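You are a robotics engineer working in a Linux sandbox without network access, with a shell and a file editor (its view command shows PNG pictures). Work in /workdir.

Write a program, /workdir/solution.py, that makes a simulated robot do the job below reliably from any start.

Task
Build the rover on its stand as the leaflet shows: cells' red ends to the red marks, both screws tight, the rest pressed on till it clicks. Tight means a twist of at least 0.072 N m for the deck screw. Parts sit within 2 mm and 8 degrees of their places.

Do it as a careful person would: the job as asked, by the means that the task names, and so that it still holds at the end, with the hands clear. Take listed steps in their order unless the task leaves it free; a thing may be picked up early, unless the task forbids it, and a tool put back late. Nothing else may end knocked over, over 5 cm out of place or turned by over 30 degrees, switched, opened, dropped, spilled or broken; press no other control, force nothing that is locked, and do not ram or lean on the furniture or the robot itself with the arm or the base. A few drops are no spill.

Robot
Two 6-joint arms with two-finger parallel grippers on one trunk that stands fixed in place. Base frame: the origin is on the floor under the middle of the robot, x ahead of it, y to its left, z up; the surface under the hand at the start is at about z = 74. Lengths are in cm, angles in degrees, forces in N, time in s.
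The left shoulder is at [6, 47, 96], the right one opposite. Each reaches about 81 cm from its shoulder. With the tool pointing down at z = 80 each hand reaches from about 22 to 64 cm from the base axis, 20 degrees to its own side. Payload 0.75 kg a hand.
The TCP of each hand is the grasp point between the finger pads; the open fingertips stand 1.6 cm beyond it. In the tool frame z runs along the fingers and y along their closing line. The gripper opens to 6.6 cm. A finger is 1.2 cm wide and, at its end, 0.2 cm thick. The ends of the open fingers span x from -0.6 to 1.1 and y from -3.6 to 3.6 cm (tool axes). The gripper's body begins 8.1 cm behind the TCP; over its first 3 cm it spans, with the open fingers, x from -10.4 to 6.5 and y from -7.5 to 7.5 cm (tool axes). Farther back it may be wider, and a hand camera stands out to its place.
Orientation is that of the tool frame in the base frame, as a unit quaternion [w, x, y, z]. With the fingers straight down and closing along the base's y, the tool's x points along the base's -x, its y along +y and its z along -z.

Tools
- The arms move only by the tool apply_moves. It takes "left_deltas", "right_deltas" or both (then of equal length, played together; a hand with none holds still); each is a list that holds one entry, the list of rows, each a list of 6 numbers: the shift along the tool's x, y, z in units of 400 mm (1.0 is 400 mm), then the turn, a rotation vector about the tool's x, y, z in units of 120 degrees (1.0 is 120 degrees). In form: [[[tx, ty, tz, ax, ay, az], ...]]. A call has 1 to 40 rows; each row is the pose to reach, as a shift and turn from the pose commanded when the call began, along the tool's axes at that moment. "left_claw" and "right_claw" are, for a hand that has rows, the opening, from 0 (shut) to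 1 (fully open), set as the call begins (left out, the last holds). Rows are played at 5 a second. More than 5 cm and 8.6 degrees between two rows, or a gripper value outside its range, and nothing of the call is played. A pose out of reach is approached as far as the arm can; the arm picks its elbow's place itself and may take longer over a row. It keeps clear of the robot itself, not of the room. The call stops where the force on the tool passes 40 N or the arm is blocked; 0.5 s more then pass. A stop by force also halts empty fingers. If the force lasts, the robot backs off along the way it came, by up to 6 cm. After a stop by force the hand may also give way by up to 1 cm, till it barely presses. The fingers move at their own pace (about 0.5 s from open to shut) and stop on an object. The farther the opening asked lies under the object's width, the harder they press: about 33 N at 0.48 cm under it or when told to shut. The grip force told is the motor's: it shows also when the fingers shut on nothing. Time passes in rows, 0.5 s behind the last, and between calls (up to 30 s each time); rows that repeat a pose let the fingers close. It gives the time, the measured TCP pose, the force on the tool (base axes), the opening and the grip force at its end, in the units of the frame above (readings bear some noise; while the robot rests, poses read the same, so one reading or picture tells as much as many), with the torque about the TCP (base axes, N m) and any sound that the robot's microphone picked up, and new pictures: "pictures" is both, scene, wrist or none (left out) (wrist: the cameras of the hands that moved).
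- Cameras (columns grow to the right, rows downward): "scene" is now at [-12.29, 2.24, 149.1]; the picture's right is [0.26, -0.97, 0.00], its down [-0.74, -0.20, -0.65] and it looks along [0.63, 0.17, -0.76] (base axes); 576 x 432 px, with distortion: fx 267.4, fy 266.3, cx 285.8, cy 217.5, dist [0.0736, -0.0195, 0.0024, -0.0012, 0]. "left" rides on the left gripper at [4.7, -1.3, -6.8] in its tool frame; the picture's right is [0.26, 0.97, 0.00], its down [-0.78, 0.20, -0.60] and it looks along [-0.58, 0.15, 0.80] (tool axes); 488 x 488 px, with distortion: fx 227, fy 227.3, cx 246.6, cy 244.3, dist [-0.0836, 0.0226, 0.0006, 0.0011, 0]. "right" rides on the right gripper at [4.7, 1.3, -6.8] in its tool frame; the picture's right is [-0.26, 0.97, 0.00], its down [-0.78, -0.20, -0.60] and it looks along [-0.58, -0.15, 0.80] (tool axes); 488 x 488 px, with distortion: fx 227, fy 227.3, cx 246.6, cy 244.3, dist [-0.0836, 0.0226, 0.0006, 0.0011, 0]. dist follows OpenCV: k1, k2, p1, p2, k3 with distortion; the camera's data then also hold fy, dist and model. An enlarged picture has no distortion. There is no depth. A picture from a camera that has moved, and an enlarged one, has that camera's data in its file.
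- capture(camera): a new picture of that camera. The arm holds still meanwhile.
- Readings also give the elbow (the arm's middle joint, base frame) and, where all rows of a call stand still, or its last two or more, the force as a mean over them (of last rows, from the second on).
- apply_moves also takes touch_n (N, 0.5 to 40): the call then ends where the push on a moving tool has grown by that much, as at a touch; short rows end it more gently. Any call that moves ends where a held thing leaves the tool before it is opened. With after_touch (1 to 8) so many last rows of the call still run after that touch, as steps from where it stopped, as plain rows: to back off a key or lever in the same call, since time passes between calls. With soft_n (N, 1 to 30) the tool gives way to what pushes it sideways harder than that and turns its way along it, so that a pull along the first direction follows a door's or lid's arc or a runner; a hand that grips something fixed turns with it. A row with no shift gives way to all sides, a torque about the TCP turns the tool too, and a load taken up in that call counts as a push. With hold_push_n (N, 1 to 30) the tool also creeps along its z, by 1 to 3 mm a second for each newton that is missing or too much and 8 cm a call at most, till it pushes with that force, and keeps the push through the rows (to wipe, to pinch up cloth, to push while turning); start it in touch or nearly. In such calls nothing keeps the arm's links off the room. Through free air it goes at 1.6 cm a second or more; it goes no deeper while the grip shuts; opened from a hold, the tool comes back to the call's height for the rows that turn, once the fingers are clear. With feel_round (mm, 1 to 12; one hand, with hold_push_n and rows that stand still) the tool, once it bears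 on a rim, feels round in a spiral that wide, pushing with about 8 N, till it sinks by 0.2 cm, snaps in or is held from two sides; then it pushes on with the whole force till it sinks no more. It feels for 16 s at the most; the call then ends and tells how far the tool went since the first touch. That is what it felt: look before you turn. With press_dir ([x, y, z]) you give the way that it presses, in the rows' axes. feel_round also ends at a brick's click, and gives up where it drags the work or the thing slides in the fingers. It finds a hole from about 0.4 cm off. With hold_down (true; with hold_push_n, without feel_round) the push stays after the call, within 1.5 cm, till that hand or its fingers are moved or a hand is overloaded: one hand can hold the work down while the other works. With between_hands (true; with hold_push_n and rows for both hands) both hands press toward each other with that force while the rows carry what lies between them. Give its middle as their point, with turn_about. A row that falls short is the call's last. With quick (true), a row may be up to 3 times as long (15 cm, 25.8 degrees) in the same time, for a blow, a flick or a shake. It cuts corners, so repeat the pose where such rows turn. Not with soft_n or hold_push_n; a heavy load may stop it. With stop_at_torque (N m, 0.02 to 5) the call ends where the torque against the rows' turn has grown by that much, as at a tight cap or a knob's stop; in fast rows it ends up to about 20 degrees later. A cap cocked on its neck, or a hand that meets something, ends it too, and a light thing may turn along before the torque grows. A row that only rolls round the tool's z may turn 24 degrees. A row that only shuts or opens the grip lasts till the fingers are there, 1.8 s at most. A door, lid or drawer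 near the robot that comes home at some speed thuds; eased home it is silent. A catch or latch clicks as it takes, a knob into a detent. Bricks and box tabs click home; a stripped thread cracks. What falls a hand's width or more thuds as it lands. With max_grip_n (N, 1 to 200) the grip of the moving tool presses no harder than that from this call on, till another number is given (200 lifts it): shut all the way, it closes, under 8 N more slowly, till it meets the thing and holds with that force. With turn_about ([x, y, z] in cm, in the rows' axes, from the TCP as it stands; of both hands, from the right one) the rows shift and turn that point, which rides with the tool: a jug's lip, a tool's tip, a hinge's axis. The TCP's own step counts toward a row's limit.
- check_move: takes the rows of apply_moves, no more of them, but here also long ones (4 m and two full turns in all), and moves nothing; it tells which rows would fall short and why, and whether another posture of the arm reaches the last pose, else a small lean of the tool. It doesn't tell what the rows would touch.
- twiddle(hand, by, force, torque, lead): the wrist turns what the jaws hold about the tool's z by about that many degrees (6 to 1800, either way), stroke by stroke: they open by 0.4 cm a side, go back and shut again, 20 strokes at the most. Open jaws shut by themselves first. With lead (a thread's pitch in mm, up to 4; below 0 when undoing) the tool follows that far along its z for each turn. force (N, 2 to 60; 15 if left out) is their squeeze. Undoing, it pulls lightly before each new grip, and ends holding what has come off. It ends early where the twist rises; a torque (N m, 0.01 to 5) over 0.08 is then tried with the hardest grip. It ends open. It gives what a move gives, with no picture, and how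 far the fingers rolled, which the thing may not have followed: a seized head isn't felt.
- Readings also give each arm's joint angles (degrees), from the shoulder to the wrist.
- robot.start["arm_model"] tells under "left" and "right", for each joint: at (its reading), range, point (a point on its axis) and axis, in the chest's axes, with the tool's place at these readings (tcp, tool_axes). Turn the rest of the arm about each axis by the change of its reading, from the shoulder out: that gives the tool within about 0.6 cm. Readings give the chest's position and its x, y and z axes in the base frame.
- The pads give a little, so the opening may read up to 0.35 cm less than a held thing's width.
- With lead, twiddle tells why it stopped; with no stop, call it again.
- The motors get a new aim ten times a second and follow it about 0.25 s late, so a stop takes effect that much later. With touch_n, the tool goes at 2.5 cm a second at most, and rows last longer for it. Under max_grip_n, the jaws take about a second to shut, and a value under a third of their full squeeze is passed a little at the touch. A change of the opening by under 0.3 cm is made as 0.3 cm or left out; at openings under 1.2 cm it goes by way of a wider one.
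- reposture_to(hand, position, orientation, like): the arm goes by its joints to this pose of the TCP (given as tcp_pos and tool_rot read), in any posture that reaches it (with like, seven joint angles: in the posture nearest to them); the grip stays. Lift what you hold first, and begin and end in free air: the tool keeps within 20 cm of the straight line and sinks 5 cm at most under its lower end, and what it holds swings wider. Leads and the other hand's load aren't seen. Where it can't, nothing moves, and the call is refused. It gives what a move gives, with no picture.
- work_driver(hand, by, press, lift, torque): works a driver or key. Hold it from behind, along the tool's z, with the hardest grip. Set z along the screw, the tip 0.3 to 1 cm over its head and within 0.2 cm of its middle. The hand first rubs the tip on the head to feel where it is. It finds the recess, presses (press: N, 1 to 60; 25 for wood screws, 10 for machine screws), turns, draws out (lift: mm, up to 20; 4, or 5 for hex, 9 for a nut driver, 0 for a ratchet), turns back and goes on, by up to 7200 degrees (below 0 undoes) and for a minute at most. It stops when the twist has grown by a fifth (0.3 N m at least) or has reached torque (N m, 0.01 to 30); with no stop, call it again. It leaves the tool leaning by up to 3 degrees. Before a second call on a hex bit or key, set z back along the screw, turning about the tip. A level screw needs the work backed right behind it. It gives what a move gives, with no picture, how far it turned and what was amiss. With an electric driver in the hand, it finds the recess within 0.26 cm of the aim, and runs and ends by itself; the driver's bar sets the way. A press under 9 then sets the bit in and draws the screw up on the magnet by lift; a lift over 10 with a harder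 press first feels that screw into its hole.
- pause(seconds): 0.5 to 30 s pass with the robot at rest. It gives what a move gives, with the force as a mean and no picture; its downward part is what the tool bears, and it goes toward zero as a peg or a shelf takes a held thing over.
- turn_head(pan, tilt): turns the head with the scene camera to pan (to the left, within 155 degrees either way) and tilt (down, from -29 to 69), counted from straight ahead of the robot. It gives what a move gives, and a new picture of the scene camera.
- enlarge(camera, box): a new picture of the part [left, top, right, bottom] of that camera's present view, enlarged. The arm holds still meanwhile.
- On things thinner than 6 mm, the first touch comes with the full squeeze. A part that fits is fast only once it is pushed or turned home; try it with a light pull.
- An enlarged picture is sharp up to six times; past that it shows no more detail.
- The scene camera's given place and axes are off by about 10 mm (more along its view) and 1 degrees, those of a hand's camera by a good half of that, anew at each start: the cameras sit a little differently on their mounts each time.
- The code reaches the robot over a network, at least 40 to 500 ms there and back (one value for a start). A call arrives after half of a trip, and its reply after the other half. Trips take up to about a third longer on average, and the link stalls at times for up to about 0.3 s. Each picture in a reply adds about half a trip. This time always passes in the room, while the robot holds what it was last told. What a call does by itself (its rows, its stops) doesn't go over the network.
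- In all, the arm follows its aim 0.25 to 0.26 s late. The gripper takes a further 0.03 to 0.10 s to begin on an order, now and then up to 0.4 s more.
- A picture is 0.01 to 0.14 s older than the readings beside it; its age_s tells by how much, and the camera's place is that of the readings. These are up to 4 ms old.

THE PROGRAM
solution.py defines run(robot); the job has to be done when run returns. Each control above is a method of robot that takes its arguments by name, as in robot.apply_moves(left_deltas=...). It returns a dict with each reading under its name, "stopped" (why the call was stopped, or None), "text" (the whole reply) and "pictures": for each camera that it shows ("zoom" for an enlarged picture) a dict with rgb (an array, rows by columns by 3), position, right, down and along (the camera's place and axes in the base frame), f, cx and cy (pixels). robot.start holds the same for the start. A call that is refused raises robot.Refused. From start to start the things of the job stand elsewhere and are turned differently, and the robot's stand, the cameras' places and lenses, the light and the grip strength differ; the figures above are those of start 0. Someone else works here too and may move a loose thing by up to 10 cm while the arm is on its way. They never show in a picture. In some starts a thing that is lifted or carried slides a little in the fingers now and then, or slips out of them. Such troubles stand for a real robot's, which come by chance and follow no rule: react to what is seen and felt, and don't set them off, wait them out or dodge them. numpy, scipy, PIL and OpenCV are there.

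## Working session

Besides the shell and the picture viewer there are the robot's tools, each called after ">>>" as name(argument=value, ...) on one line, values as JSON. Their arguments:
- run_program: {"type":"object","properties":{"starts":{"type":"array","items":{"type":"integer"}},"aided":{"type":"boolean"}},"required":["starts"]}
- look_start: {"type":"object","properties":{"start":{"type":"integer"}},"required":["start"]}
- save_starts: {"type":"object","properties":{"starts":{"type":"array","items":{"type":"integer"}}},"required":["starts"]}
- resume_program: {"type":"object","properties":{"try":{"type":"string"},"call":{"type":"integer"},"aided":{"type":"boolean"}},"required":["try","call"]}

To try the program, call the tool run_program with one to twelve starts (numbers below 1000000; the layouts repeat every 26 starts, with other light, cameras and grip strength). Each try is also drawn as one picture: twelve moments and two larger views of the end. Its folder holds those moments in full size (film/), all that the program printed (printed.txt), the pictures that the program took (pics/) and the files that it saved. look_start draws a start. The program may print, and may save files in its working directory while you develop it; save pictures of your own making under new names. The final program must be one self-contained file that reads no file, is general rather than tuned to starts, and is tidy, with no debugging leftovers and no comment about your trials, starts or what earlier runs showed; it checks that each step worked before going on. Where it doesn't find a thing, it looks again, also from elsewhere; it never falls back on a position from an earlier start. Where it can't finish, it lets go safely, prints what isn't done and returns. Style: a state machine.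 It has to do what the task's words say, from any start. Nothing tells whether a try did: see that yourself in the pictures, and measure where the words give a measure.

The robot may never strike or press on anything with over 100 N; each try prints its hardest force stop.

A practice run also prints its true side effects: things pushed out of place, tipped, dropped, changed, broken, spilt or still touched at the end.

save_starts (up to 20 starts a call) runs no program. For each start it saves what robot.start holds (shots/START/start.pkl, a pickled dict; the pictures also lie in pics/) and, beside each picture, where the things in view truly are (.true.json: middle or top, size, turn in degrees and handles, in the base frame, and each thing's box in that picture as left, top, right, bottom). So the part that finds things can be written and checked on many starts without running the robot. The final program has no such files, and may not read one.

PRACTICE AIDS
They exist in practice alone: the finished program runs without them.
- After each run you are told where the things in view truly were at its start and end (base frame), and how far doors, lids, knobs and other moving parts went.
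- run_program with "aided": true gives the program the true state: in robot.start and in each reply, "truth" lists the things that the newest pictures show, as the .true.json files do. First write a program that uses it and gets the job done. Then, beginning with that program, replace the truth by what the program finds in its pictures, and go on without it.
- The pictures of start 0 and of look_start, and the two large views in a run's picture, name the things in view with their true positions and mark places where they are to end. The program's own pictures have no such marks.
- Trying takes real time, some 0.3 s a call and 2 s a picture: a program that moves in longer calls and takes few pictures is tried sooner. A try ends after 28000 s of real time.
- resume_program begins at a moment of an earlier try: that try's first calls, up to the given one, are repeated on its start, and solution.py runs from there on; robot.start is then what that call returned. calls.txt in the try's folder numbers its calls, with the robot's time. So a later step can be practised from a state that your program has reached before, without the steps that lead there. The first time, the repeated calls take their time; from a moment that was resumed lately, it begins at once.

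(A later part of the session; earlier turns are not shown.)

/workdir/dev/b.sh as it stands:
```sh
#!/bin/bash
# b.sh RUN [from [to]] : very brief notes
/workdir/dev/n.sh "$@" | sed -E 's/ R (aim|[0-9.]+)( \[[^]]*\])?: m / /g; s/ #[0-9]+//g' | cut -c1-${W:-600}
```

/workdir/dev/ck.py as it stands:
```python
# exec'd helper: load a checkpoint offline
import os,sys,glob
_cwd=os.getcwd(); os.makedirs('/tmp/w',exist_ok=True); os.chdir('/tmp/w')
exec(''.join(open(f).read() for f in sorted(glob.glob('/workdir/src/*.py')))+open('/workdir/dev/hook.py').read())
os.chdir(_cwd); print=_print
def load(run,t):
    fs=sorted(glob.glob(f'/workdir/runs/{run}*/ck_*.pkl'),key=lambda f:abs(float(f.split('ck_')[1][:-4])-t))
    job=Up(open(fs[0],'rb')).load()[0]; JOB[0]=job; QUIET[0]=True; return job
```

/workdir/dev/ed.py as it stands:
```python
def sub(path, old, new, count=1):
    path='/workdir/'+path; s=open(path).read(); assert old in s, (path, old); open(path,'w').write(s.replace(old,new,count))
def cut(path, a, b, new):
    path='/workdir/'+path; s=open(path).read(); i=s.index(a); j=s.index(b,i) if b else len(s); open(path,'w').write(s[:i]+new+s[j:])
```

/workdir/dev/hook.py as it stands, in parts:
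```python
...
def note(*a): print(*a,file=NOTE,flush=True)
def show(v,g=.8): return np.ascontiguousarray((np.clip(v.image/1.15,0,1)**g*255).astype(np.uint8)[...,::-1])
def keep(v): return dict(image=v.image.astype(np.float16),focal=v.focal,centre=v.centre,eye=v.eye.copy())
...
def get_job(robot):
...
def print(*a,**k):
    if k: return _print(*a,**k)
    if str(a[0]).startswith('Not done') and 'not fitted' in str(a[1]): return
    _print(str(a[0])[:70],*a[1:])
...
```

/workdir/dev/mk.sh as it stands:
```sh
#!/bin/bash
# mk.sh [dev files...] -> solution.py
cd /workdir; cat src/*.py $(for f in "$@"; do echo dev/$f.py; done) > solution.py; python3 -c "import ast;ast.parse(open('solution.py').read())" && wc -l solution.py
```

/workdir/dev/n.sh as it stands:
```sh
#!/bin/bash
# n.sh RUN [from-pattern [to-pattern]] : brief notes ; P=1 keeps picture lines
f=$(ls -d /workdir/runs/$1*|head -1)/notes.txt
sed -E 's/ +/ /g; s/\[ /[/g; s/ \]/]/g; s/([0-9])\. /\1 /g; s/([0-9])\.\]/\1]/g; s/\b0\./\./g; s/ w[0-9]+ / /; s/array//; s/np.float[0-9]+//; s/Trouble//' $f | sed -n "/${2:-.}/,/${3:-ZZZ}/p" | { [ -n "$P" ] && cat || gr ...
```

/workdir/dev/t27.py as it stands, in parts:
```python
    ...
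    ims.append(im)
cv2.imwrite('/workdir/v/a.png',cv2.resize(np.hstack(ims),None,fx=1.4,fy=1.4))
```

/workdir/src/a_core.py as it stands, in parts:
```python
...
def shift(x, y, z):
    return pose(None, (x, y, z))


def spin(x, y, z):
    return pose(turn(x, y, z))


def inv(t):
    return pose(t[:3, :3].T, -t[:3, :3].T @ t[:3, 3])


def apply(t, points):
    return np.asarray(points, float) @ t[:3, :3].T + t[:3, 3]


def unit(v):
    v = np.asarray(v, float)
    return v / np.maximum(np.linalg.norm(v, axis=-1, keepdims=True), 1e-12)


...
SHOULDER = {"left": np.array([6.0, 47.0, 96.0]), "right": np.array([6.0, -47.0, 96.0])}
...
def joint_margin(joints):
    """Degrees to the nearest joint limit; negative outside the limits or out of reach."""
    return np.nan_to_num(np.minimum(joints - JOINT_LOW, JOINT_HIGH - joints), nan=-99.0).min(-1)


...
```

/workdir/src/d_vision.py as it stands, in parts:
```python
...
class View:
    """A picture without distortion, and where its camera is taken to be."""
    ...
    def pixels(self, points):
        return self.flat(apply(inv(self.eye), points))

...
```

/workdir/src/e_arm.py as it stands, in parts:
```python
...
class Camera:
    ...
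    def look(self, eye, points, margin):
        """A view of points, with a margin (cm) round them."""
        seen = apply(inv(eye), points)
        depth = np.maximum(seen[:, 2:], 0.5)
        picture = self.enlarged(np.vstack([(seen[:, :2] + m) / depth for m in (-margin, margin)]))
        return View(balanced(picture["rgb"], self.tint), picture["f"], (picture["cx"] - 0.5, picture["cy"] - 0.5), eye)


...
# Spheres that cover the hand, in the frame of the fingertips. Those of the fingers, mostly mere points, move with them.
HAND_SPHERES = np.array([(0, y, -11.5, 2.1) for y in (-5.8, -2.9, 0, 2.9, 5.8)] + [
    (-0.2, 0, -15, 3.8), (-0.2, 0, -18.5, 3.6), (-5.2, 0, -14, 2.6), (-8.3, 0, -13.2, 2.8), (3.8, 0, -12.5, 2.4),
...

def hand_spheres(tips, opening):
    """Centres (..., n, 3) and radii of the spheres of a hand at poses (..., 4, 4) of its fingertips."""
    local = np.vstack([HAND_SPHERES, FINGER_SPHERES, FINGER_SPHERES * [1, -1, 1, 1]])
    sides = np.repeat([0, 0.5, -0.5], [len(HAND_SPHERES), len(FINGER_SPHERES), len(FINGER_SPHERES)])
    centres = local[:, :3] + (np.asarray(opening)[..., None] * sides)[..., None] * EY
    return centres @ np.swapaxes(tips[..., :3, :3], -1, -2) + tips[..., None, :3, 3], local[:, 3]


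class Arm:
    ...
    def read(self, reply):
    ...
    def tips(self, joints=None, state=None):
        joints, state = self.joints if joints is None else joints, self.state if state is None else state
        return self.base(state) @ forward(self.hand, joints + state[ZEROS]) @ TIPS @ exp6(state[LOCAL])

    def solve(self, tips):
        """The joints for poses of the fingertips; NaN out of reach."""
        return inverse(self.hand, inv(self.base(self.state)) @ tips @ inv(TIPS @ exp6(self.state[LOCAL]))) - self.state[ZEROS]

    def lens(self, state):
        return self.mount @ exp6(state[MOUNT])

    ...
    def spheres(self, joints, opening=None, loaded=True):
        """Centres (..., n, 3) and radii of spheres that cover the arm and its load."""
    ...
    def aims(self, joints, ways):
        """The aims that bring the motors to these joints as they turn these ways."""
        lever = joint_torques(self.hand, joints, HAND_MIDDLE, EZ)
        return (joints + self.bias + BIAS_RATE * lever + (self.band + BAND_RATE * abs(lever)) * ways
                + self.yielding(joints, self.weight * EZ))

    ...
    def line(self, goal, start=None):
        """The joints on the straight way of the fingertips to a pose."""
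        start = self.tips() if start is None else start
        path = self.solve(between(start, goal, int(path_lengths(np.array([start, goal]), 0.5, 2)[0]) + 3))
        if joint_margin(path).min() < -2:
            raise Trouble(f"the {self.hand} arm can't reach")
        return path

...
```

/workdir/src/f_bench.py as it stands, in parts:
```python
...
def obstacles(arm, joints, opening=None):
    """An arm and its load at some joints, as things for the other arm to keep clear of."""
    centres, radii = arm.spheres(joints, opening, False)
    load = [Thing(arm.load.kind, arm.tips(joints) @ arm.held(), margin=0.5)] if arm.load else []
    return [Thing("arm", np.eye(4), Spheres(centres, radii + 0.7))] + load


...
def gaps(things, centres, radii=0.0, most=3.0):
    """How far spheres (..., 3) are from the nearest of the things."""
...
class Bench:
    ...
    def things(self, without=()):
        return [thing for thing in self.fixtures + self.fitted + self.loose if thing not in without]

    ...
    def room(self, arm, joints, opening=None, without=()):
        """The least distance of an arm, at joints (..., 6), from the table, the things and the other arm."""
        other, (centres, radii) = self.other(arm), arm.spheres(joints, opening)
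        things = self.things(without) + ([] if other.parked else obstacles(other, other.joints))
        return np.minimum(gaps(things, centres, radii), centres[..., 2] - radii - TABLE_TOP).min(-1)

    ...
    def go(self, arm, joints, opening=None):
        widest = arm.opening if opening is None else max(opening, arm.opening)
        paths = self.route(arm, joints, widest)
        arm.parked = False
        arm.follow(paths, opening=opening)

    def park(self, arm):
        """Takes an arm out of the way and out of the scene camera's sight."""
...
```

```bash
cd /workdir && W=1100 dev/b.sh 038_start0 | tail -22 | head -17; grep -h -A3 '!!.*stopped' runs/038_start0/notes.txt | cut -c1-500
```

```text
pick t738 bumper left cost 6.1 bumper tilt 0>0 w0.625 at [44 45 75];insert t764 bumper; hold 18 [3.97 -.87 .32] 40; [-2 5 121] .2; [15 7 78] .5; [4 -6 126] .5; [5 3 75] .1; [-3 -1 124] .3; [-2 1 61] .3; [5 0 10] .3; [3 1 8] .3; [1 1 7] .3; [1 0 6] .2; > 370 heard: snap; [-1 -2 -7] 2.9 snap; check True ((.89), ([0 , .02, .02, .54, -.18, .12]));CK377;
pick t844 deck left cost 9.0 deck tilt 40>40 w5.79 at [42 -10 76];insert t886 deck; hold 10 [4.35 -.8 0] 50; [-1 -3 111] .1; [-3 -3 43] .2; [-2 4 1] .2; check False ((.95), ([.01, .02, .02, -.12, -.06, .07]));CK415;
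pick t938 screw left cost 4.1 screw tilt 11>70 w0.9 at [27 -8 74]; touch -.1; off [.12 .05 .12];insert t968 screw; hold 10 [.26 .27 4.23] 28; [-6 3 107] .2; [-1 -2 27] .2; [-4 -1 -7] .1; check False ((.39), ([-.08, .05, -.06, -4.2 , -8.51, .71])); !! ('the screw is not in its place');CK453;
pick t1025 screw left cost 1.6 screw tilt 20>20 w0.9 at [30 15 81];insert t1051 screw; hold 10 [4.03 -.86 .38] 50; [1 1 107] .2; [7 2 35] .3; [2 4 1] .2; check False ((.91), ([.02, .02, -.06, .02, -.3 , .5]));CK486;
pick t1099 screw right cost 6.0 screw tilt 41>40 w0.9 at [21 -3 74]; touch .06; off [-.06 .01 .03];insert t1146 screw; hold 13 [-.22 -3.87 4.12] 14; [3 -1 109] .4; [4 4 56] .2; [0 7 13] .3; check False ((.62), ([-0 , .02, -.07, .7 , .79, .12]));CK521;take_driver t1188 controller;CK535;drive t1219 controller; bit 1 [-.01 .02 1.1] [.47 .69 .54]; bit 2 [-.07 .04 1.06] [-.66 .45 .6]; hold 10 [-.45 -.09 4.32] 40; [10 6 -35] .6; [2 11 -46] .2; [6 9 -73] .3; [2 11 -93] .5; > 566 heard: click; [1 11 -93] 1.4 click; [1 11 -93] 1.4 click;CK572;drive t1307 controller; bit 1 [0 -.1 .95] [.21 .89 .4]; bit 2 [-.04 -.11 .9] [-.76 .22 .61]; hold 21 [.86 -3.34 4.12] 14; [7 0 -35] .3; [-1 -3 -59] .5; [3 3 -79] .5; [3 2 -102] .7; > 599 heard: click; [-1 5 -105] 1.2 click; [-2 4 -105] 1.2 click;CK605;return_driver t1380 controller; > 608 stopped in row 8 (right hand): the arm was blocked; the commanded pose is now the measured one; !! ('the right arm was stopped: stopped in row 8 (right hand): the arm was blocked; the commanded pose is now the measured one');CK609;return_driver t1384 controller; [1 11 6
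pick t1427 controller left cost .0 controller tilt 0>0 w3.8 at [43 35 75];insert t1460 controller; [2 -2 86] .3; [3 1 36] .2; [-2 -5 -5] .1; [-4 -6 -7] .1; [-5 -8 -12] .1; > 655 heard: snap; [-5 -5 -19] .2 snap; check True ((.85), ([0 , -.03, -.18, 1.74, -.21, .36]));CK659;
pick t1483 shield left cost .0 shield tilt 0>0 w3.4 at [61 40 75];insert t1520 shield; [12 4 96] .3; [6 9 60] .2; [-6 0 90] .4; [-10 -3 63] .2; [3 -2 92] .1; [-5 -5 18] .2; [2 1 8] .3; [0 0 4] .3; > 696 heard: snap; [-2 -3 -5] .2 snap; check True ((.83), ([-0 , -.01, -0 , -.12, .96, -0]));CK700;
pick t1566 sonar left cost 10.2 sonar tilt 40>50 w4.5 at [50 14 75];insert t1596 sonar; [-5 -4 94] .4; [0 -7 33] .2; [0 -8 -13] .3; [0 -7 -17] .2; > 725 heard: snap; [5 -4 -28] .3 snap; check True ((.79), ([.03, -.07, -.15, -.59, -1.43, .43]));CK729;
pick t1622 antenna left cost 4.8 antenna tilt 41>50 w1.57 at [36 51 75];insert t1651 antenna; hold 19 [3.97 -3.77 .32] 40; [-3 -3 109] .2; [0 3 74] .3; [-1 -5 111] .1; [16 21 77] 1.0; [2 4 112] .3; [5 13 74] .2; [10 0 97] .2; [15 7 74] .4; [-3 12 121] .1; [-6 5 75] .5; [-14 1 107] .1; [-15 -2 76] .2; [7 -8 109] .1; [10 -1 73] .5; [13 13 111] .1; [15 15 75] .4; [-7 -17 116] .4; [-5 -11 73] .3; [-4 14 100] .3; [-10 13 76] .5; [5 -23 91] .3; [17 -11 73] .3; [-17 0 110] .4; [-16 -14 75] 1.0; [11 -6 120] .2; [15 -5 72] .3; [23 -2 112] .1; [24 7 74] .4; [-14 -13 113] .2; [-16 -9 76] .2; [-16 16 110] .3; [-19 12 77] .3; !! ('the antenna does not go into its place');CK891;
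pick t1926 antenna left cost 3.1 antenna tilt 20>20 w1.57 at [33 48 77];insert t1955 antenna; hold 19 [3.97 -3.77 .32] 40; [1 -17 105] .2; [5 -9 76] .1; [0 0 128] .1; [3 -5 38] .2; [-1 -4 3] .1; > 927 heard: snap; [2 -2 -12] .1 snap; check True ((.89), ([-0 , .03, .03, -.4 , .29, 2.25]));CK934;
pick t2021 red dome right cost 11.1 red dome tilt 41>50 w1.3 at [54 -14 75];insert t2060 red dome; [14 -8 78] .3; [-3 5 41] .2; [-13 14 40] .6; [-2 0 96] .3; [-14 6 53] .4; [1 1 97] .0; [1 -3 11] .2; [-1 0 2] .3; > 979 heard: snap; [1 0 -12] .4 snap; check True ((.81), ([.06, .02, -.26, 1.51, -2.56, 2.72]));CK983;
pick t2114 green dome right cost 9.5 direct False green dome tilt 12>12 w1.3 at [51 -24 75];CK998;
pick t2152 green dome left cost 4.4 green dome tilt 21>70 w1.3 at [33 -9 75];insert t2180 green dome; [6 4 105] .2; [3 5 41] .3; [9 12 38] .8; [1 -2 97] .2; [4 8 43] .5; [5 11 36] .7; [-4 -5 106] .2; [-3 -1 33] .2; [1 7 32] .4; [3 9 30] .4; [1 11 27] .5; [-4 12 9] .5; [-50 11 -85] 2.0; [-47 11 -86] 1.7; [-57 10 -89] 2.2; [-57 10 -89] 1.8; [-60 12 -92] 2.6; [-61 11 -94] 2.2; [-59 13 -94] 2.8; check False ((.31), ([-.09, -.13, -.03, -4.01, -4.9 , .35])); !! ('the green dome is not in its place');CK1074;
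hunt t2284 green dome;CK1080; !! ('there is no way to bring the green dome to its place');CK1081;
hunt t2320 green dome; !! ('the green dome is nowhere to be seen');CK1157;
hunt t2468 green dome;CK1162; !! ('there is no way to bring the green dome to its place');CK1163;
hunt t2509 green dome;CK1167; !! ('there is no way to bring the green dome to its place');CK1168;
  !! Trouble('the right arm was stopped: stopped in row 8 (right hand): the arm was blocked; the commanded pose is now the measured one')
recover t1383 w852 controller
CK call 609
choose t1384 w853 controller
```

```bash
cd /workdir && grep -il "felt\|feel" runs/*/notes.txt | tr '\n' ' '; grep -ih "felt\|feel" runs/*/notes.txt | cut -c1-330 | awk '!s[substr($0,30,60)]++' | head -14; ls dev | tr '\n' ' '
```

```text
runs/018_start0/notes.txt runs/018_start3/notes.txt runs/018_start4/notes.txt runs/018_start7/notes.txt runs/019_start0/notes.txt runs/019_start3/notes.txt  R feel: m [-1 22 -3] 1.6 s [-1  6  5] [0 0 0] #59 F [-3 -5 15]  left joints allow a turn about the tool's z of: [210.0, -130.0] | the left tool went since the first touch: [0.27, -0.09, -0.09]
 R feel: m [ 14   0 -21] 3.2 s [ 5  1 -4] [0 2 0] #52 F [-4 -4  6]  right joints allow a turn about the tool's z of: [300.0, -40.0] | the right tool went since the first touch: [-0.18, -0.26, -0.19]
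 R feel: m [ -2 -39  59] 2.8 s [-2 17 28] [ 1 -1 -2] #70 F [-5 -7 15]  right joints allow a turn about the tool's z of: [210.0, -130.0] | the right tool went since the first touch: [-0.63, -0.22, -0.13]
 R feel: m [-26  71 -42] 2.4 s [ 36  23 -28] [-5 -3 -5] #87 F [8 5 0]  right joints allow a turn about the tool's z of: [50.0, -290.0] | the right tool went since the first touch: [0.51, 0.18, -0.29] | stops so far: 2, the hardest at 40 N | stopped in row 3 (right hand): the force on the tool passed its limit at 40 N (the readin
 R feel: m [ 8 -2 18] 1.6 s [  3 -25  21] [-2  2 -3] #106 F [ 3 -3  4]  left joints allow a turn about the tool's z of: [130.0, -210.0] | the left tool went since the first touch: [0.06, 0.24, -0.8] | stops so far: 2, the hardest at 40 N | stopped in row 3 (left hand): it sank and bears again, or is held from two sides; the comm
 R feel: m [ 6 14 -9] 0.8 s [2 5 6] [0 0 0] #51 F [-19  14  13]  left joints allow a turn about the tool's z of: [200.0, -140.0] | the left tool went since the first touch: [0.17, -0.15, -0.07]
 R feel: m [  28   48 -474] 2.6 s [900 900 900] [9 9 9] #71 F [-1  0  4]  left joints allow a turn about the tool's z of: [220.0, -130.0] | the left tool went since the first touch: [0.46, -0.1, -0.61] | stopped in row 3 (left hand): it sank and bears again, or is held from two sides; the commanded pose is now the measured one
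 R feel: m [  11   49 -297] 4.3 s [900 900 900] [9 9 9] #96 F [-2  4 12]  left joints allow a turn about the tool's z of: [230.0, -110.0] | the left tool went since the first touch: [0.39, -0.07, -0.16]
 R feel: m [ -65 -104 -150] 2.8 s [-149 -109 -136] [-1 -1  2] #119 F [-10 -11  19]  right joints allow a turn about the tool's z of: [130.0, -210.0] | the right tool went since the first touch: [-1.1, 0.59, 0.32]
 R feel: m [   5  -14 -381] 0.8 s [  23   23 -313] [-8 -1 -1] #59 F [-4  4  2]  left joints allow a turn about the tool's z of: [210.0, -130.0] | the left tool went since the first touch: [-0.11, -0.06, -2.91] | stopped in row 3 (left hand): it sank and bears again, or is held from two sides; the commanded pose is now the measur
 R feel: m [  63    2 -208] 5.3 s [ 101  -11 -197] [ 1 -1  6] #78 F [-2  1  2]  left joints allow a turn about the tool's z of: [30.0, -310.0] | the left tool went since the first touch: [-0.34, -0.49, -0.84] | stopped in row 3 (left hand): it sank and bears again, or is held from two sides; the commanded pose is now the measure
 R feel: m [  -9 -118 -395] 3.8 s [  -3  -52 -426] [-1  1  6] #95 F [-4  0 15]  left joints allow a turn about the tool's z of: [210.0, -130.0] | the left tool went since the first touch: [-0.92, -0.06, -0.02]
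 R feel: m [  37   46 -289] 2.6 s [  43   80 -289] [14  0 -1] #113 F [-5  5  0]  left joints allow a turn about the tool's z of: [40.0, -300.0] | the left tool went since the first touch: [0.31, -0.25, -0.68] | stopped in row 3 (left hand): it sank and bears again, or is held from two sides; the commanded pose is now the measure
 R feel: m [  78   20 -228] 2.8 s [900 900 900] [9 9 9] #132 F [-2  2  1]  left joints allow a turn about the tool's z of: [50.0, -290.0] | the left tool went since the first touch: [0.05, -0.63, -0.73] | stopped in row 3 (left hand): it sank and bears again, or is held from two sides; the commanded pose is now the measured one
antenna.pkl b.sh bumper.pkl bundle.py cell.pkl chassis.pkl chassis2.pkl ck.py clip.pkl controller.pkl core.py d.py deck.pkl dome.pkl e1.py e10.py e11.py e12.py e13.py e14.py e15.py e16.py e17.py e18.py e19.py e2.py e20.py e3.py e4.py e5.py e6.py e7.py e8.py e9.py ed.py finger.pkl geom.py hook.py k.py k2.py lg.py m_chassis.py m_driver.py m_driver2.py m_finger.py m_finger2.py m_parts.py m_parts2.py m_stand.py m_stand2.py m_stand3.py mk.sh motor.pkl mt.py n.sh o.py rf.py s.py screw.pkl screws.pkl shapes.py shield.pkl sonar.pkl stations.pkl t1.py t10.py t11.py t12.py t13.py t14.py t15.py t16.py t17.py t18.py t19.py t2.py t20.py t21.py t22.py t23.py t24.py t25.py t26.py t27.py t28.py t29.py t3.py t30.py t31.py t4.py t5.py t6.py t7.py t8.py t9.py vis0.py wheel.pkl x0.py x1.py 
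```

```bash
cd /workdir && cat > dev/t32.py <<'E'
exec(open('/workdir/dev/ck.py').read())
job=load('038_start1',240); b=job.bench
T=np.loadtxt('/workdir/runs/038_start1/torque.txt')
R=b.rover; n=0
for i,r in enumerate(T[:200]):
    a=b.arms[int(r[0])]; q=r[7:13]; t=a.tips(q); p=apply(inv(R),t[:3,3])
    if a.hand=='left' and abs(p[2])<1.5 and p[1]<-2: helper=q
    if a.hand!='right' or not (p[0]<-2 and p[1]>2 and p[2]<4 and p[0]>-6): continue
    c,rad=a.spheres(q,1.87,False); out=[]
    for th in b.things()+obstacles(b.arms[0],helper,0):
        g=gaps([th],c,rad)
        if g.min()<1.2: out.append((th.kind,round(float(g.min()),1),int(g.argmin())))
    n+=1
    if n<22: print(i,p.round(2),(r[1:7]-a.aims(q,0*q)).round(1),r[13:16],joint_margin(q).round(0),out)
print(q,a.band)
E
python3 dev/t32.py
```

```text
81 [-3.53  4.19  3.41] [-0.2 -1.1  0.1 -0.   0.1 -0.1] [10.3 14.7 -3.5] 13.0 [('arm', -2.1, 0)]
88 [-3.21  4.41  2.06] [ 0.   1.   0.5 -0.2 -0.7 -0.2] [-1.4 -2.4  3.5] 12.0 [('chassis', 1.1, 12)]
89 [-3.39  4.34  2.  ] [ 0.3 -1.3 -0.2  0.2 -0.  -0.4] [12.3 14.  -6.2] 12.0 [('chassis', 1.0, 13), ('arm', 1.0, 0)]
90 [-3.42  4.37  2.1 ] [ 0.4 -1.3 -1.   0.4  0.2 -0.4] [-1.3 -2.8 -5.2] 12.0 [('chassis', 1.1, 13), ('arm', 1.0, 0)]
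91 [-3.47  4.46  2.39] [ 0.4 -1.2 -0.7  0.4 -0.  -0.3] [ 0.8 -1.5 -3.9] 13.0 [('arm', 1.2, 0)]
92 [-3.49  4.47  2.3 ] [ 0.5  1.3 -0.2  0.4  0.1 -0.6] [2.8 0.4 2.4] 13.0 [('arm', 1.2, 0)]
93 [-3.68  4.37  1.87] [ 0.4  1.4 -0.5 -0.2 -0.3 -0.3] [ -8.9 -12.8   3.7] 12.0 [('chassis', 0.9, 13), ('arm', 0.9, 0)]
94 [-3.7   4.41  1.95] [ 0.2 -0.1 -0.1  0.1 -0.2 -0.1] [-6.1 -9.6 -1.8] 12.0 [('chassis', 0.9, 13), ('arm', 1.0, 0)]
95 [-3.72  4.42  2.11] [ 0.3 -1.6 -0.5  0.2  0.1 -0.2] [ 2.6 -0.7 -8.4] 12.0 [('chassis', 1.1, 13), ('arm', 1.0, 0)]
96 [-3.57  4.42  2.22] [ 0.5 -1.6  0.2 -0.1 -0.1 -0.1] [15.  15.3 -6.8] 12.0 [('arm', 1.1, 0)]
97 [-3.48  4.41  2.3 ] [ 0.6  1.  -0.4  0.  -0.1 -0.2] [ -7.4 -15.5  -0.4] 12.0 [('arm', 1.1, 0)]
98 [-3.51  4.36  2.25] [ 0.6 -1.4  0.1  0.2 -0.1 -0.5] [15.7 14.8 -6.8] 12.0 [('arm', 1.0, 0)]
99 [-3.5   4.39  2.27] [ 0.7  1.1 -0.6 -0.1  0.2 -0.6] [ 0.  -6.1  0.4] 12.0 [('arm', 1.1, 0)]
100 [-3.51  4.39  2.29] [ 0.7  1.1 -0.5 -0.2  0.1 -0.5] [ -6.  -13.4   0.8] 12.0 [('arm', 1.1, 0)]
101 [-3.69  4.37  1.95] [ 0.6  1.5 -0.   0.3  0.  -0.5] [4.9 2.6 3.1] 12.0 [('chassis', 0.9, 13), ('arm', 0.8, 0)]
102 [-3.74  4.37  1.92] [ 0.4 -0.2 -0.2  0.1  0.1 -0.4] [ 7.7  6.4 -3.3] 12.0 [('chassis', 0.9, 13), ('arm', 0.8, 0)]
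103 [-3.66  4.4   2.06] [ 0.5 -1.9 -0.2  0.2 -0.1 -0.2] [ 8.5  5.6 -9.6] 12.0 [('chassis', 1.1, 13), ('arm', 0.9, 0)]
104 [-3.58  4.33  2.11] [ 0.3 -1.8  0.1  0.6  0.3 -0.7] [14.  14.5 -8.9] 12.0 [('chassis', 1.1, 13), ('arm', 0.9, 0)]
105 [-3.44  4.26  2.14] [ 0.7 -1.8  0.2  0.5 -0.2 -0.9] [ 7.9  4.4 -8.6] 12.0 [('chassis', 1.1, 12), ('arm', 0.9, 0)]
106 [-3.46  4.27  2.17] [ 0.8 -1.9 -0.3  0.3 -0.5 -0.5] [ 7.3  1.9 -8.4] 12.0 [('chassis', 1.2, 12), ('arm', 0.9, 0)]
107 [-3.53  4.33  2.23] [ 0.8 -1.8  0.2  0.1 -0.3 -0.1] [13.8 11.5 -9.2] 12.0 [('arm', 0.9, 0)]
[  51.76   56.89   52.07  -29.52   56.99 -116.69] [0.17 0.32 0.36 0.14 0.13 0.15]
```

```bash
cd /workdir && grep -m2 "CK call" runs/038_start3/notes.txt; cat dev/e20.py; cat > dev/e21.py <<'E'

def run(robot):
    job,_=get_job(robot); b=job.bench; L,R=b.arms
    b.park(L); b.park(R)
    best=None
    mid=np.array([40.,4,90])
    # right hand level, pointing along its reach
    d=unit((mid-SHOULDER['right'])*[1,1,0]); yaw=np.degrees(np.arctan2(d[1],d[0]))
    def tips(roll,pitch=90): return shift(*(mid+9*d))@spin(0,0,yaw)@spin(0,pitch,0)@spin(0,0,roll)
    cands=[]
    for y in range(0,360,10):
        for tl in (0,10,20):
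          for ty in range(0,360,45):
            eye=shift(*mid)@spin(0,0,ty)@spin(tl,0,0)@spin(0,0,y-ty)@spin(0,180,0)@spin(-10,0,0)@shift(0,0,-27)
            q=L.solve(eye@inv(L.lens(L.state)))
            if joint_margin(q)>8: cands.append((tl-0.2*joint_margin(q),len(cands),q))
    b.go(L,min(cands)[2])
    out=[]
    for op,pitch in ((6.6,100),(0.0,100)):
        for roll in list(range(-180,180,30))[::1 if op else -1]:
            q=R.solve(tips(roll,pitch))
            if not joint_margin(q)>3: continue
            try: b.go(R,q,op)
            except Trouble as e: note(e); continue
            v=L.camera.look(L.eye(),R.spheres(R.joints)[0][:116],5)
            out.append(dict(keep(v),tips=R.tips(),opening=R.opening,joints=R.joints,spheres=R.spheres(R.joints)))
    pickle.dump(out,open('hand.pkl','wb')); print(len(out))
E
dev/mk.sh hook e21
```

```text
CK call 88
CK call 92
_adv=Job.advance
def advance(self):
    _adv(self); N[0]-=1
    return self.choose if N[0]>0 else None
Job.advance=advance; N=[1]
2831 solution.py
```

>>> resume_program(try="038_start3", call=88)

```text
start 3: the program ran to its end; ended at 185 s after 2 calls; force stops 0; side effects: none; picture: runs/039_start3/film.png
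truly, at the start (base frame, cm): gear motor middle [35.0, -3.4, 75.1], turned 161.0 degrees; gear motor middle [35.8, -15.5, 75.1], turned -177.0 degrees; battery cell middle [35.3, 15.3, 74.9], turned -166.0 degrees; battery cell middle [63.8, 29.5, 74.9], turned 37.0 degrees; rover deck middle [48.9, -27.1, 75.7], turned -90.0 degrees; motor clip middle [54.9, 25.3, 74.6], turned -140.0 degrees; motor clip middle [44.9, -18.6, 74.6], turned 54.0 degrees; front bumper middle [54.4, 16.6, 74.8], turned 31.0 degrees; deck screw middle [35.3, -32.8, 74.4], turned -46.0 degrees; deck screw middle [31.1, -21.3, 74.3], turned -120.0 degrees; rover controller middle [36.6, 28.5, 74.8], turned 150.0 degrees; motor shield middle [48.0, 31.0, 74.9], turned -137.0 degrees; sonar sensor middle [64.9, 16.5, 74.7], turned 67.0 degrees; lamp dome middle [51.6, -14.9, 74.6], turned -34.0 degrees; lamp dome middle [47.8, -37.7, 74.6], turned 23.0 degrees; rover antenna middle [61.5, 1.4, 74.8], turned -41.0 degrees
truly, at the end (base frame, cm): gear motor middle [35.0, -3.4, 75.1], turned 161.0 degrees; gear motor middle [35.8, -15.5, 75.1], turned -177.0 degrees; battery cell middle [35.3, 15.3, 74.9], turned -166.0 degrees; battery cell middle [63.8, 29.5, 74.9], turned 37.0 degrees; rover deck middle [48.9, -27.1, 75.7], turned -90.0 degrees; motor clip middle [54.9, 25.3, 74.6], turned -140.0 degrees; motor clip middle [44.9, -18.6, 74.6], turned 54.0 degrees; front bumper middle [54.4, 16.6, 74.8], turned 31.0 degrees; deck screw middle [35.3, -32.8, 74.4], turned -46.0 degrees; deck screw middle [31.1, -21.3, 74.3], turned -120.0 degrees; rover controller middle [36.6, 28.5, 74.8], turned 150.0 degrees; motor shield middle [48.0, 31.0, 74.9], turned -137.0 degrees; sonar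 sensor middle [64.9, 16.5, 74.7], turned 67.0 degrees; lamp dome middle [51.6, -14.9, 74.6], turned -34.0 degrees; lamp dome middle [47.8, -37.7, 74.6], turned 23.0 degrees; rover antenna middle [61.5, 1.4, 74.8], turned -41.0 degrees
0
```

```bash
cd /workdir && cat runs/039_start3/notes.txt | cut -c1-200 | head; grep -n "def inverse" -A28 src/a_core.py; grep -n "LIMITS\|def joint_margin" src/a_core.py
```

```text
resumed /workdir/runs/038_start3/ck_173.6.pkl 174.1 [array([ 0.19, -0.03, -0.64]), array([-0.01,  0.  , -0.01])]
128:def inverse(hand, tool):
129-    """Joint angles (..., 6) for tool poses; NaN where the arm is too short."""
130-    rot = tool[..., :3, :3]
131-    w = tool[..., :3, 3] - rot[..., 2] * HAND_LENGTH - SHOULDER[hand]
132-    radius, upper = np.hypot(w[..., 0], w[..., 1]), norm(UPPER_ARM)
133-    cos = (radius ** 2 + w[..., 2] ** 2 - upper ** 2 - FOREARM ** 2) / (2 * upper * FOREARM)
134-    bend = np.arccos(np.where(abs(cos) <= 1, cos, np.nan))
135-    lean = np.arctan2(radius, w[..., 2]) - np.arctan2(FOREARM * np.sin(bend), upper + FOREARM * np.cos(bend))
136-    waist, kink = np.arctan2(w[..., 1], w[..., 0]), np.arctan2(UPPER_ARM[0], UPPER_ARM[2])
137-    fore = axis_turns(2, np.degrees(waist)) @ axis_turns(1, np.degrees(lean + bend))
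138-    m = np.swapaxes(fore, -1, -2) @ rot
139-    q = [waist, lean - kink, bend + kink, np.arctan2(m[..., 1, 2], m[..., 0, 2]),
140-         np.arccos(np.clip(m[..., 2, 2], -1, 1)), np.arctan2(m[..., 2, 1], -m[..., 2, 0])]
141-    return np.degrees(np.stack(q, -1)) * MIRROR[hand]
142-
143-
144-def joint_margin(joints):
145-    """Degrees to the nearest joint limit; negative outside the limits or out of reach."""
146-    return np.nan_to_num(np.minimum(joints - JOINT_LOW, JOINT_HIGH - joints), nan=-99.0).min(-1)
147-
148-
149-def joint_torques(hand, joints, point, force):
150-    """The torques (N m) with which the joints give a force (N) at a point of the tool's frame."""
151-    elbow, wrist, fore, tool = links(hand, joints)
152-    waist = np.radians(joints[..., 0] * MIRROR[hand][0])
153-    across = np.stack([-np.sin(waist), np.cos(waist), 0 * waist], -1)
154-    at = tool[..., :3, :3] @ point + tool[..., :3, 3]
155-    axes = (EZ, across, across, fore[..., 2], fore[..., 1], tool[..., :3, 2])
156-    pivots = (SHOULDER[hand], SHOULDER[hand], elbow, wrist, wrist, wrist)
144:def joint_margin(joints):
```

```bash
cd /workdir && grep -n "JOINT_LOW" src/a_core.py | head -2; cat > dev/t33.py <<'E'
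exec(open('/workdir/dev/ck.py').read())
job=load('038_start3',173); b=job.bench; L,R=b.arms
for mid in ([40.,4,90],[40,-6,92]):
  mid=np.array(mid)
  for yaw in (0,30,60,90,120):
    for pitch in (100,115,130):
        tips=lambda roll: shift(*mid)@spin(0,0,yaw)@spin(0,pitch,0)@spin(0,0,roll)@shift(0,0,9)
        q=R.solve(np.array([tips(r) for r in range(-180,180,30)]))
        print(mid,yaw,pitch,(joint_margin(q)>3).sum(),q[0].round(),b.room(R,q[joint_margin(q)>3]).round(1)[:3])
E
python3 dev/t33.py | awk '$0~/ (9|10|11|12) \[/' | head
```

```text
95:JOINT_LOW = np.array([-170.0, -100, 16, -165, 9, -170])
146:    return np.nan_to_num(np.minimum(joints - JOINT_LOW, JOINT_HIGH - joints), nan=-99.0).min(-1)
[40.  4. 90.] 0 100 11 [ 70.  61.  55. -91.  68. -64.] [3. 3. 3.]
[40.  4. 90.] 0 115 12 [ 69.  58.  54. -74.  63. -75.] [3. 3. 3.]
[40.  4. 90.] 0 130 11 [ 67.  57.  51. -54.  62. -89.] [3. 3. 3.]
[40.  4. 90.] 30 100 11 [  65.   51.   76. -124.   43.  -41.] [3. 3. 3.]
[40.  4. 90.] 30 115 11 [ 65.  49.  74. -97.  32. -65.] [3. 3. 3.]
[40.  4. 90.] 30 130 12 [  64.   48.   69.  -56.   31. -104.] [3. 3. 3.]
[40.  4. 90.] 60 130 12 [ 58.  46.  73.  13.  13. 166.] [3. 3. 3.]
[40.  4. 90.] 90 100 11 [ 51.  52.  74. 115.  47.  49.] [0.7 3.  3. ]
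[40.  4. 90.] 90 115 11 [52. 50. 72. 91. 37. 71.] [1.4 3.  3. ]
[40.  4. 90.] 90 130 12 [ 53.  49.  67.  57.  37. 103.] [3. 3. 3.]
```

```bash
cd /workdir && sed -i 's/d=unit((mid-SHOULDER\[.right.\])\*\[1,1,0\]); yaw=.*/yaw=30; d=turn(0,0,yaw)@turn(0,100,0)@EZ/' dev/e21.py && dev/mk.sh hook e21
```

```text
2831 solution.py
```

>>> resume_program(try="038_start3", call=88)

```text
start 3: the program ran to its end; ended at 290 s after 48 calls; force stops 0; side effects: none; picture: runs/040_start3/film.png
truly, at the start (base frame, cm): gear motor middle [35.0, -3.4, 75.1], turned 161.0 degrees; gear motor middle [35.8, -15.5, 75.1], turned -177.0 degrees; battery cell middle [35.3, 15.3, 74.9], turned -166.0 degrees; battery cell middle [63.8, 29.5, 74.9], turned 37.0 degrees; rover deck middle [48.9, -27.1, 75.7], turned -90.0 degrees; motor clip middle [54.9, 25.3, 74.6], turned -140.0 degrees; motor clip middle [44.9, -18.6, 74.6], turned 54.0 degrees; front bumper middle [54.4, 16.6, 74.8], turned 31.0 degrees; deck screw middle [35.3, -32.8, 74.4], turned -46.0 degrees; deck screw middle [31.1, -21.3, 74.3], turned -120.0 degrees; rover controller middle [36.6, 28.5, 74.8], turned 150.0 degrees; motor shield middle [48.0, 31.0, 74.9], turned -137.0 degrees; sonar sensor middle [64.9, 16.5, 74.7], turned 67.0 degrees; lamp dome middle [51.6, -14.9, 74.6], turned -34.0 degrees; lamp dome middle [47.8, -37.7, 74.6], turned 23.0 degrees; rover antenna middle [61.5, 1.4, 74.8], turned -41.0 degrees
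truly, at the end (base frame, cm): gear motor middle [35.0, -3.4, 75.1], turned 161.0 degrees; gear motor middle [35.8, -15.5, 75.1], turned -177.0 degrees; battery cell middle [35.3, 15.3, 74.9], turned -166.0 degrees; battery cell middle [63.8, 29.5, 74.9], turned 37.0 degrees; rover deck middle [48.9, -27.1, 75.7], turned -90.0 degrees; motor clip middle [54.9, 25.3, 74.6], turned -140.0 degrees; front bumper middle [54.4, 16.6, 74.8], turned 31.0 degrees; rover controller middle [36.6, 28.5, 74.8], turned 150.0 degrees; motor shield middle [48.0, 31.0, 74.9], turned -137.0 degrees; sonar sensor middle [64.9, 16.5, 74.7], turned 67.0 degrees; rover antenna middle [61.5, 1.4, 74.8], turned -41.0 degrees; rover wheel middle [50.7, 4.0, 77.0], turned -174.0 degrees; rover wheel middle [59.3, -17.0, 77.0], turned -167.0 degrees; cell holder middle [43.3, 17.0, 74.4], turned -90.0 degrees; wheel holder middle [50.8, 4.3, 74.5], turned -84.0 degrees; rover chassis middle [47.7, -6.0, 78.1], turned -90.0 degrees
22
```

```bash
cd /workdir && cat > dev/t34.py <<'E'
exec(open('/workdir/dev/ck.py').read())
D=pickle.load(open('/workdir/runs/040_start3/hand.pkl','rb'))
ims=[]
for k in [int(a) for a in sys.argv[1:]]:
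    d=D[k]; v=View(d['image'].astype(np.float32),d['focal'],d['centre'],d['eye']); im=show(v,.6); im=cv2.resize(im,(530,530)); s=530/v.size[0]
    c,r=hand_spheres(d['tips'],d['opening']); c=np.vstack([c,d['spheres'][0][116:]]); r=np.r_[r,d['spheres'][1][116:]]
    z=apply(inv(v.eye),c)[:,2]
    for u,rr,zz in zip(v.pixels(c),r,z):
        if zz>3: cv2.circle(im,tuple(np.round(u*s).astype(int)),max(1,int(rr*v.focal/zz*s)),(255,0,255),1,cv2.LINE_AA)
    cv2.putText(im,str(k),(3,20),0,.7,(255,0,0),2); ims.append(im)
while len(ims)%3: ims.append(0*im)
cv2.imwrite('/workdir/v/a.png',np.vstack([np.hstack(ims[i:i+3]) for i in range(0,len(ims),3)]))
E
python3 dev/t34.py 0 2 3 5 8 11
```

```text
(no output)
```

View /workdir/v/a.png

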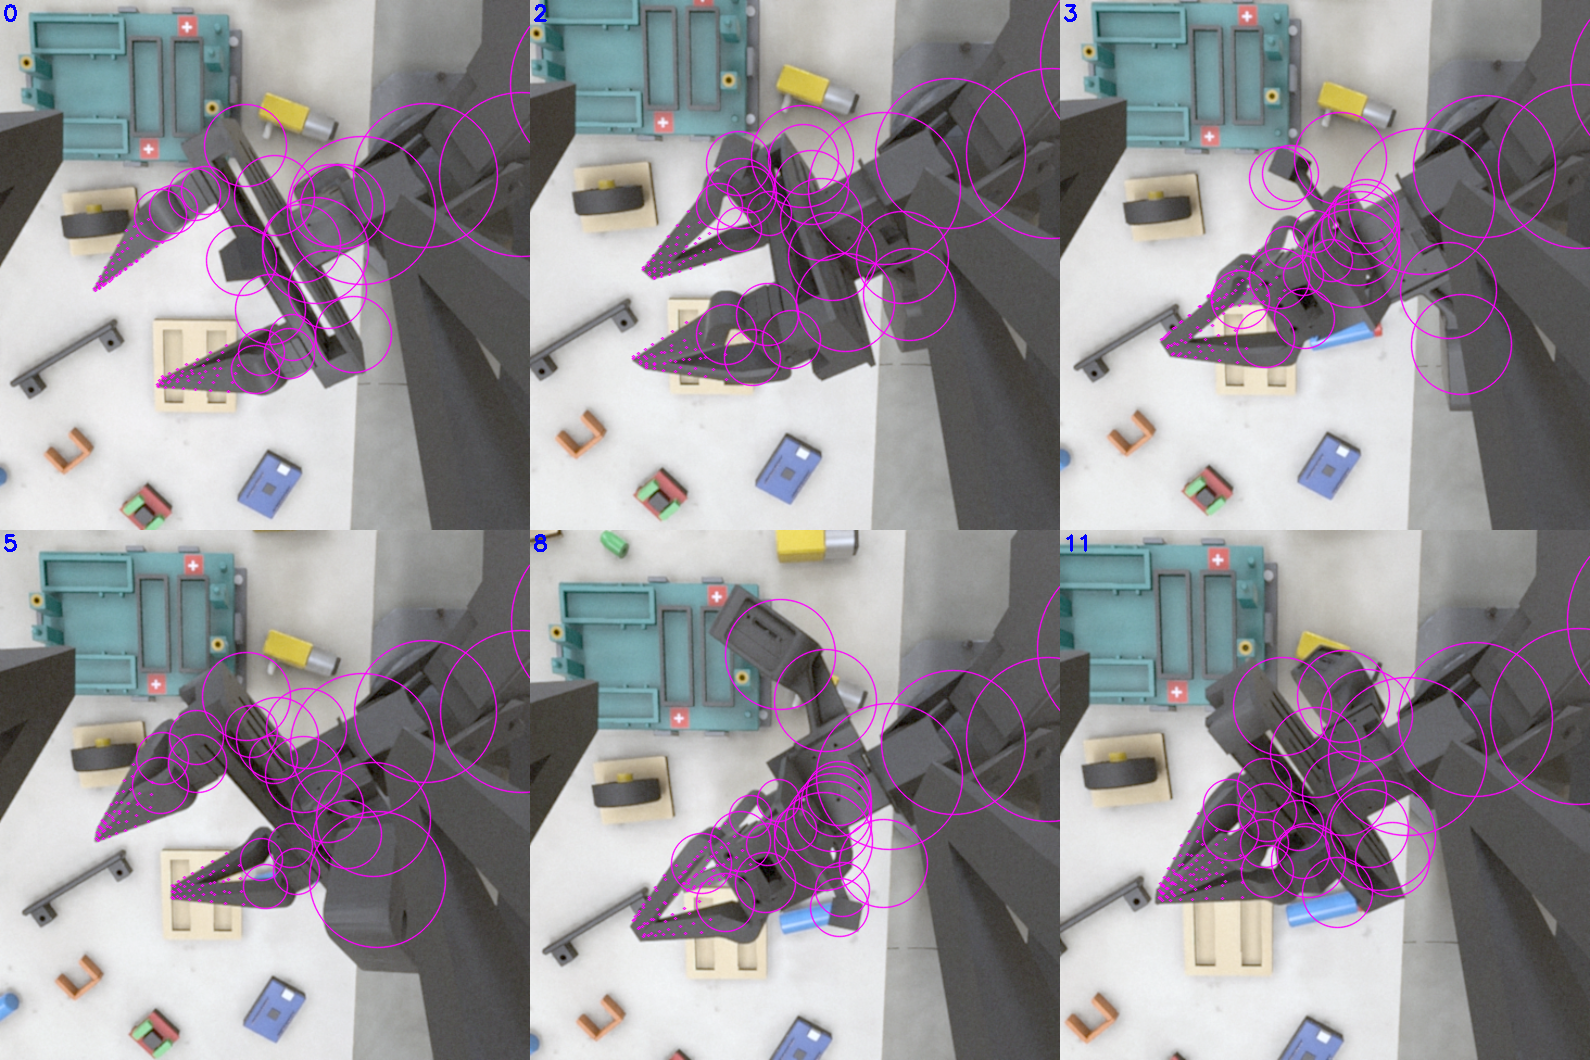

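```bash
cd /workdir && cat > dev/t35.py <<'E'
exec(open('/workdir/dev/ck.py').read())
D=pickle.load(open('/workdir/runs/040_start3/hand.pkl','rb'))
st=0.15; ax=[np.arange(-12,8,st),np.arange(-9,9,st),np.arange(-20,1,st)]
G=np.stack(np.meshgrid(*ax,indexing='ij'),-1); P=G.reshape(-1,3); res={}
for op in (1,0):
    cnt=np.zeros(len(P),np.int8)
    for d in D:
        if (d['opening']>3)!=op: continue
        im=d['image'].astype(np.float32); v=View(im,d['focal'],d['centre'],d['eye'])
        free=(im.mean(2)>0.55)|((im.max(2)-im.min(2))>0.12)
        u=np.round(v.pixels(apply(d['tips'],P))).astype(int); ok=(u>=0).all(1)&(u<488).all(1)
        cnt[ok]+=free[u[ok,1],u[ok,0]]
    res[op]=(cnt<1).reshape(G.shape[:3])
pickle.dump((ax,res),open('/workdir/dev/carved.pkl','wb'))
rows=[]
for op in (1,0):
    V=res[op]; tiles=[]
    c,r=hand_spheres(np.eye(4),6.6*op)
    for axis in (0,1):
        im=V.sum(axis).astype(float); im=np.where(im>0,200-np.minimum(im*3,140),255).astype(np.uint8); k=4
        im=cv2.cvtColor(cv2.resize(im,None,fx=k,fy=k,interpolation=0),8); a=ax[1-axis]
        for g in range(-20,10,2):
            x=int((g-ax[2][0])/st*k); cv2.line(im,(x,0),(x,2000),(255,200,150),1); cv2.putText(im,str(g),(x,10),0,.4,(255,0,0))
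            y=int((g-a[0])/st*k); cv2.line(im,(0,y),(2000,y),(255,200,150),1); cv2.putText(im,str(g),(0,y),0,.4,(255,0,0))
        for cc,rr in zip(c,r): cv2.circle(im,(int((cc[2]-ax[2][0])/st*k+2),int((cc[1-axis]-a[0])/st*k+2)),max(1,int(rr/st*k)),(255,0,255),1)
        tiles.append(cv2.copyMakeBorder(im,0,540-im.shape[0],0,0,0))
    rows.append(np.hstack(tiles))
cv2.imwrite('/workdir/v/a.png',np.vstack(rows))
E
python3 dev/t35.py
```

```text
(no output)
```

View /workdir/v/a.png

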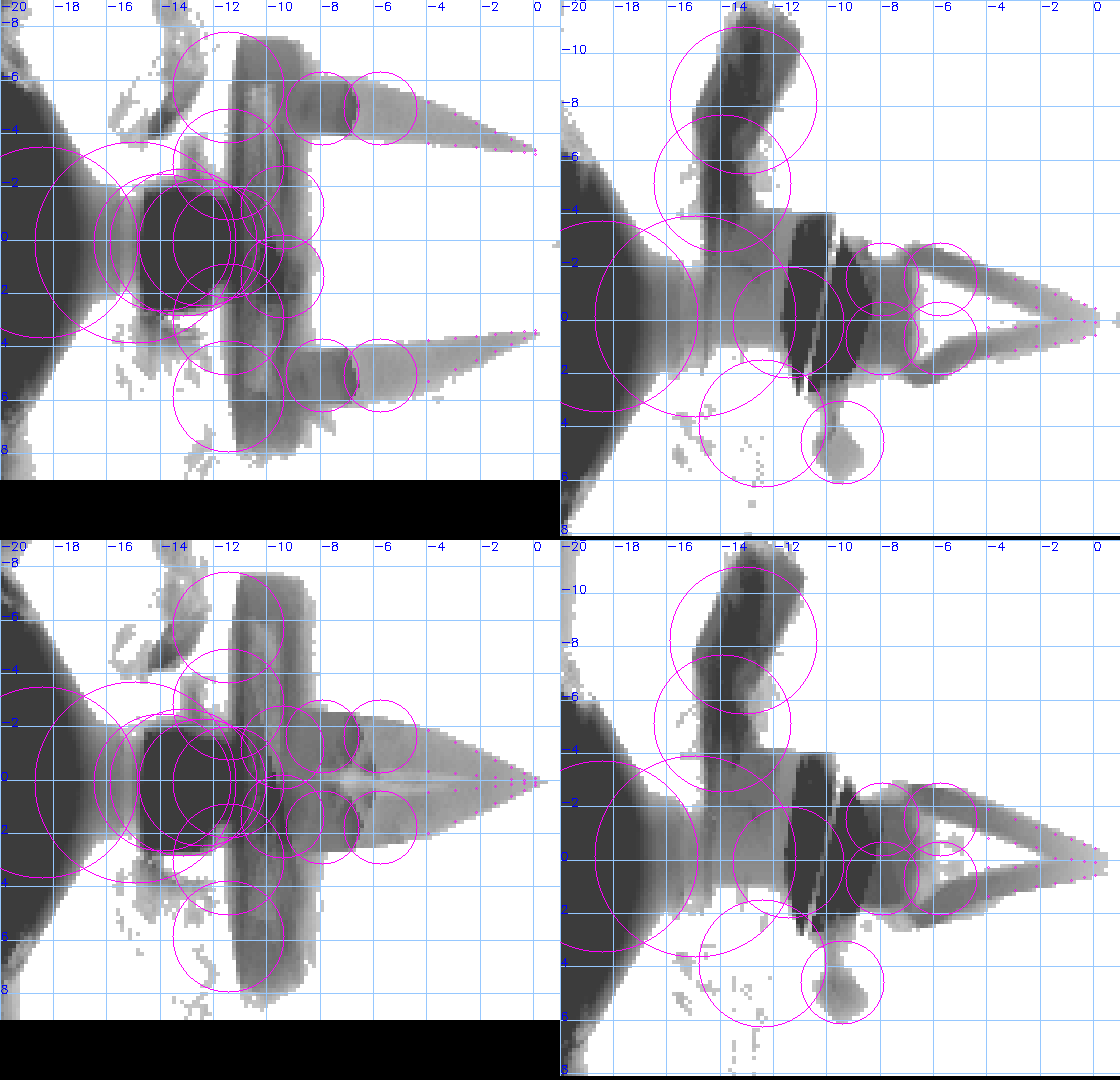

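```bash
cd /workdir && python3 - <<'E'
exec(open('/workdir/dev/ed.py').read())
cut('src/e_arm.py','HAND_SPHERES = ','def hand_spheres','''HAND_SPHERES = np.array([(x, y, -10.4, 1.3) for x in (-3.0, -0.7, 1.6) for y in np.linspace(-6.8, 6.8, 7)
                         if x != -0.7 or abs(y) > 4]
                        + [(-1.5, 0, -13.4, 3.3), (-5.6, 0, -13.9, 2.3), (-8.3, 0, -13.3, 2.5), (-0.3, 0, -17.5, 3.4)]
                        + [(x, y, z, 1.3) for x, z in ((-10.3, -12.1), (-10.6, -13.2), (4.8, -9.7)) for y in (-1.3, 1.3)])
FINGER_SPHERES = np.array([(x, y, -back, 0) for back in (0, 0.4, 0.9, 1.5, 2.2, 3, 4)
                           for x in np.linspace(-0.5 - 0.365 * back, 0.5 + 0.195 * back, 3 if back < 2 else 4)
                           for y in (0.103 * back, 0.143 + 0.448 * back)]
                          + [(x, y, -back, 1.1) for xs, y, back in (((-1.4, 1.0), 1.6, 5.2), ((-1.8, 1.5), 1.9, 6.6),
                                                                    ((-1.3, 1.1), 1.9, 8.3)) for x in xs])


''')
E
sed -n '/^HAND_SPHERES/,/^def hand_sph/p' src/e_arm.py | tail -4; cat > dev/t36.py <<'E'
exec(open('/workdir/dev/ck.py').read())
ax,res=pickle.load(open('/workdir/dev/carved.pkl','rb')); st=.15; V=res[1]; c,r=hand_spheres(np.eye(4),6.6); k=2.6; tiles=[]
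for z in (-3,-4,-5.2,-6.6,-8.3,-9.6,-10.5,-12,-13.3,-14.5,-16,-17.5):
    im=np.where(V[:,:,int(round((z-ax[2][0])/st))],150,255).astype(np.uint8); im=cv2.cvtColor(cv2.resize(im,None,fx=k,fy=k,interpolation=0),8)
    for g in range(-12,10,2):
        x=int((g-ax[1][0])/st*k); cv2.line(im,(x,0),(x,2000),(255,220,190),1); y=int((g-ax[0][0])/st*k); cv2.line(im,(0,y),(2000,y),(255,220,190),1); cv2.putText(im,str(g),(0,y),0,.35,(255,0,0))
    for cc,rr in zip(c,r):
        if abs(cc[2]-z)<=max(rr,.01): cv2.circle(im,(int((cc[1]-ax[1][0])/st*k+1),int((cc[0]-ax[0][0])/st*k+1)),max(1,int(np.sqrt(max(rr**2-(cc[2]-z)**2,0))/st*k)),(255,0,255),1)
    cv2.putText(im,str(z),(240,20),0,.6,(0,0,255),2); tiles.append(im)
cv2.imwrite('/workdir/v/a.png',np.vstack([np.hstack(tiles[i:i+4]) for i in (0,4,8)]))
E
python3 dev/t36.py
```

```text
                                                                    ((-1.3, 1.1), 1.9, 8.3)) for x in xs])


def hand_spheres(tips, opening):
```

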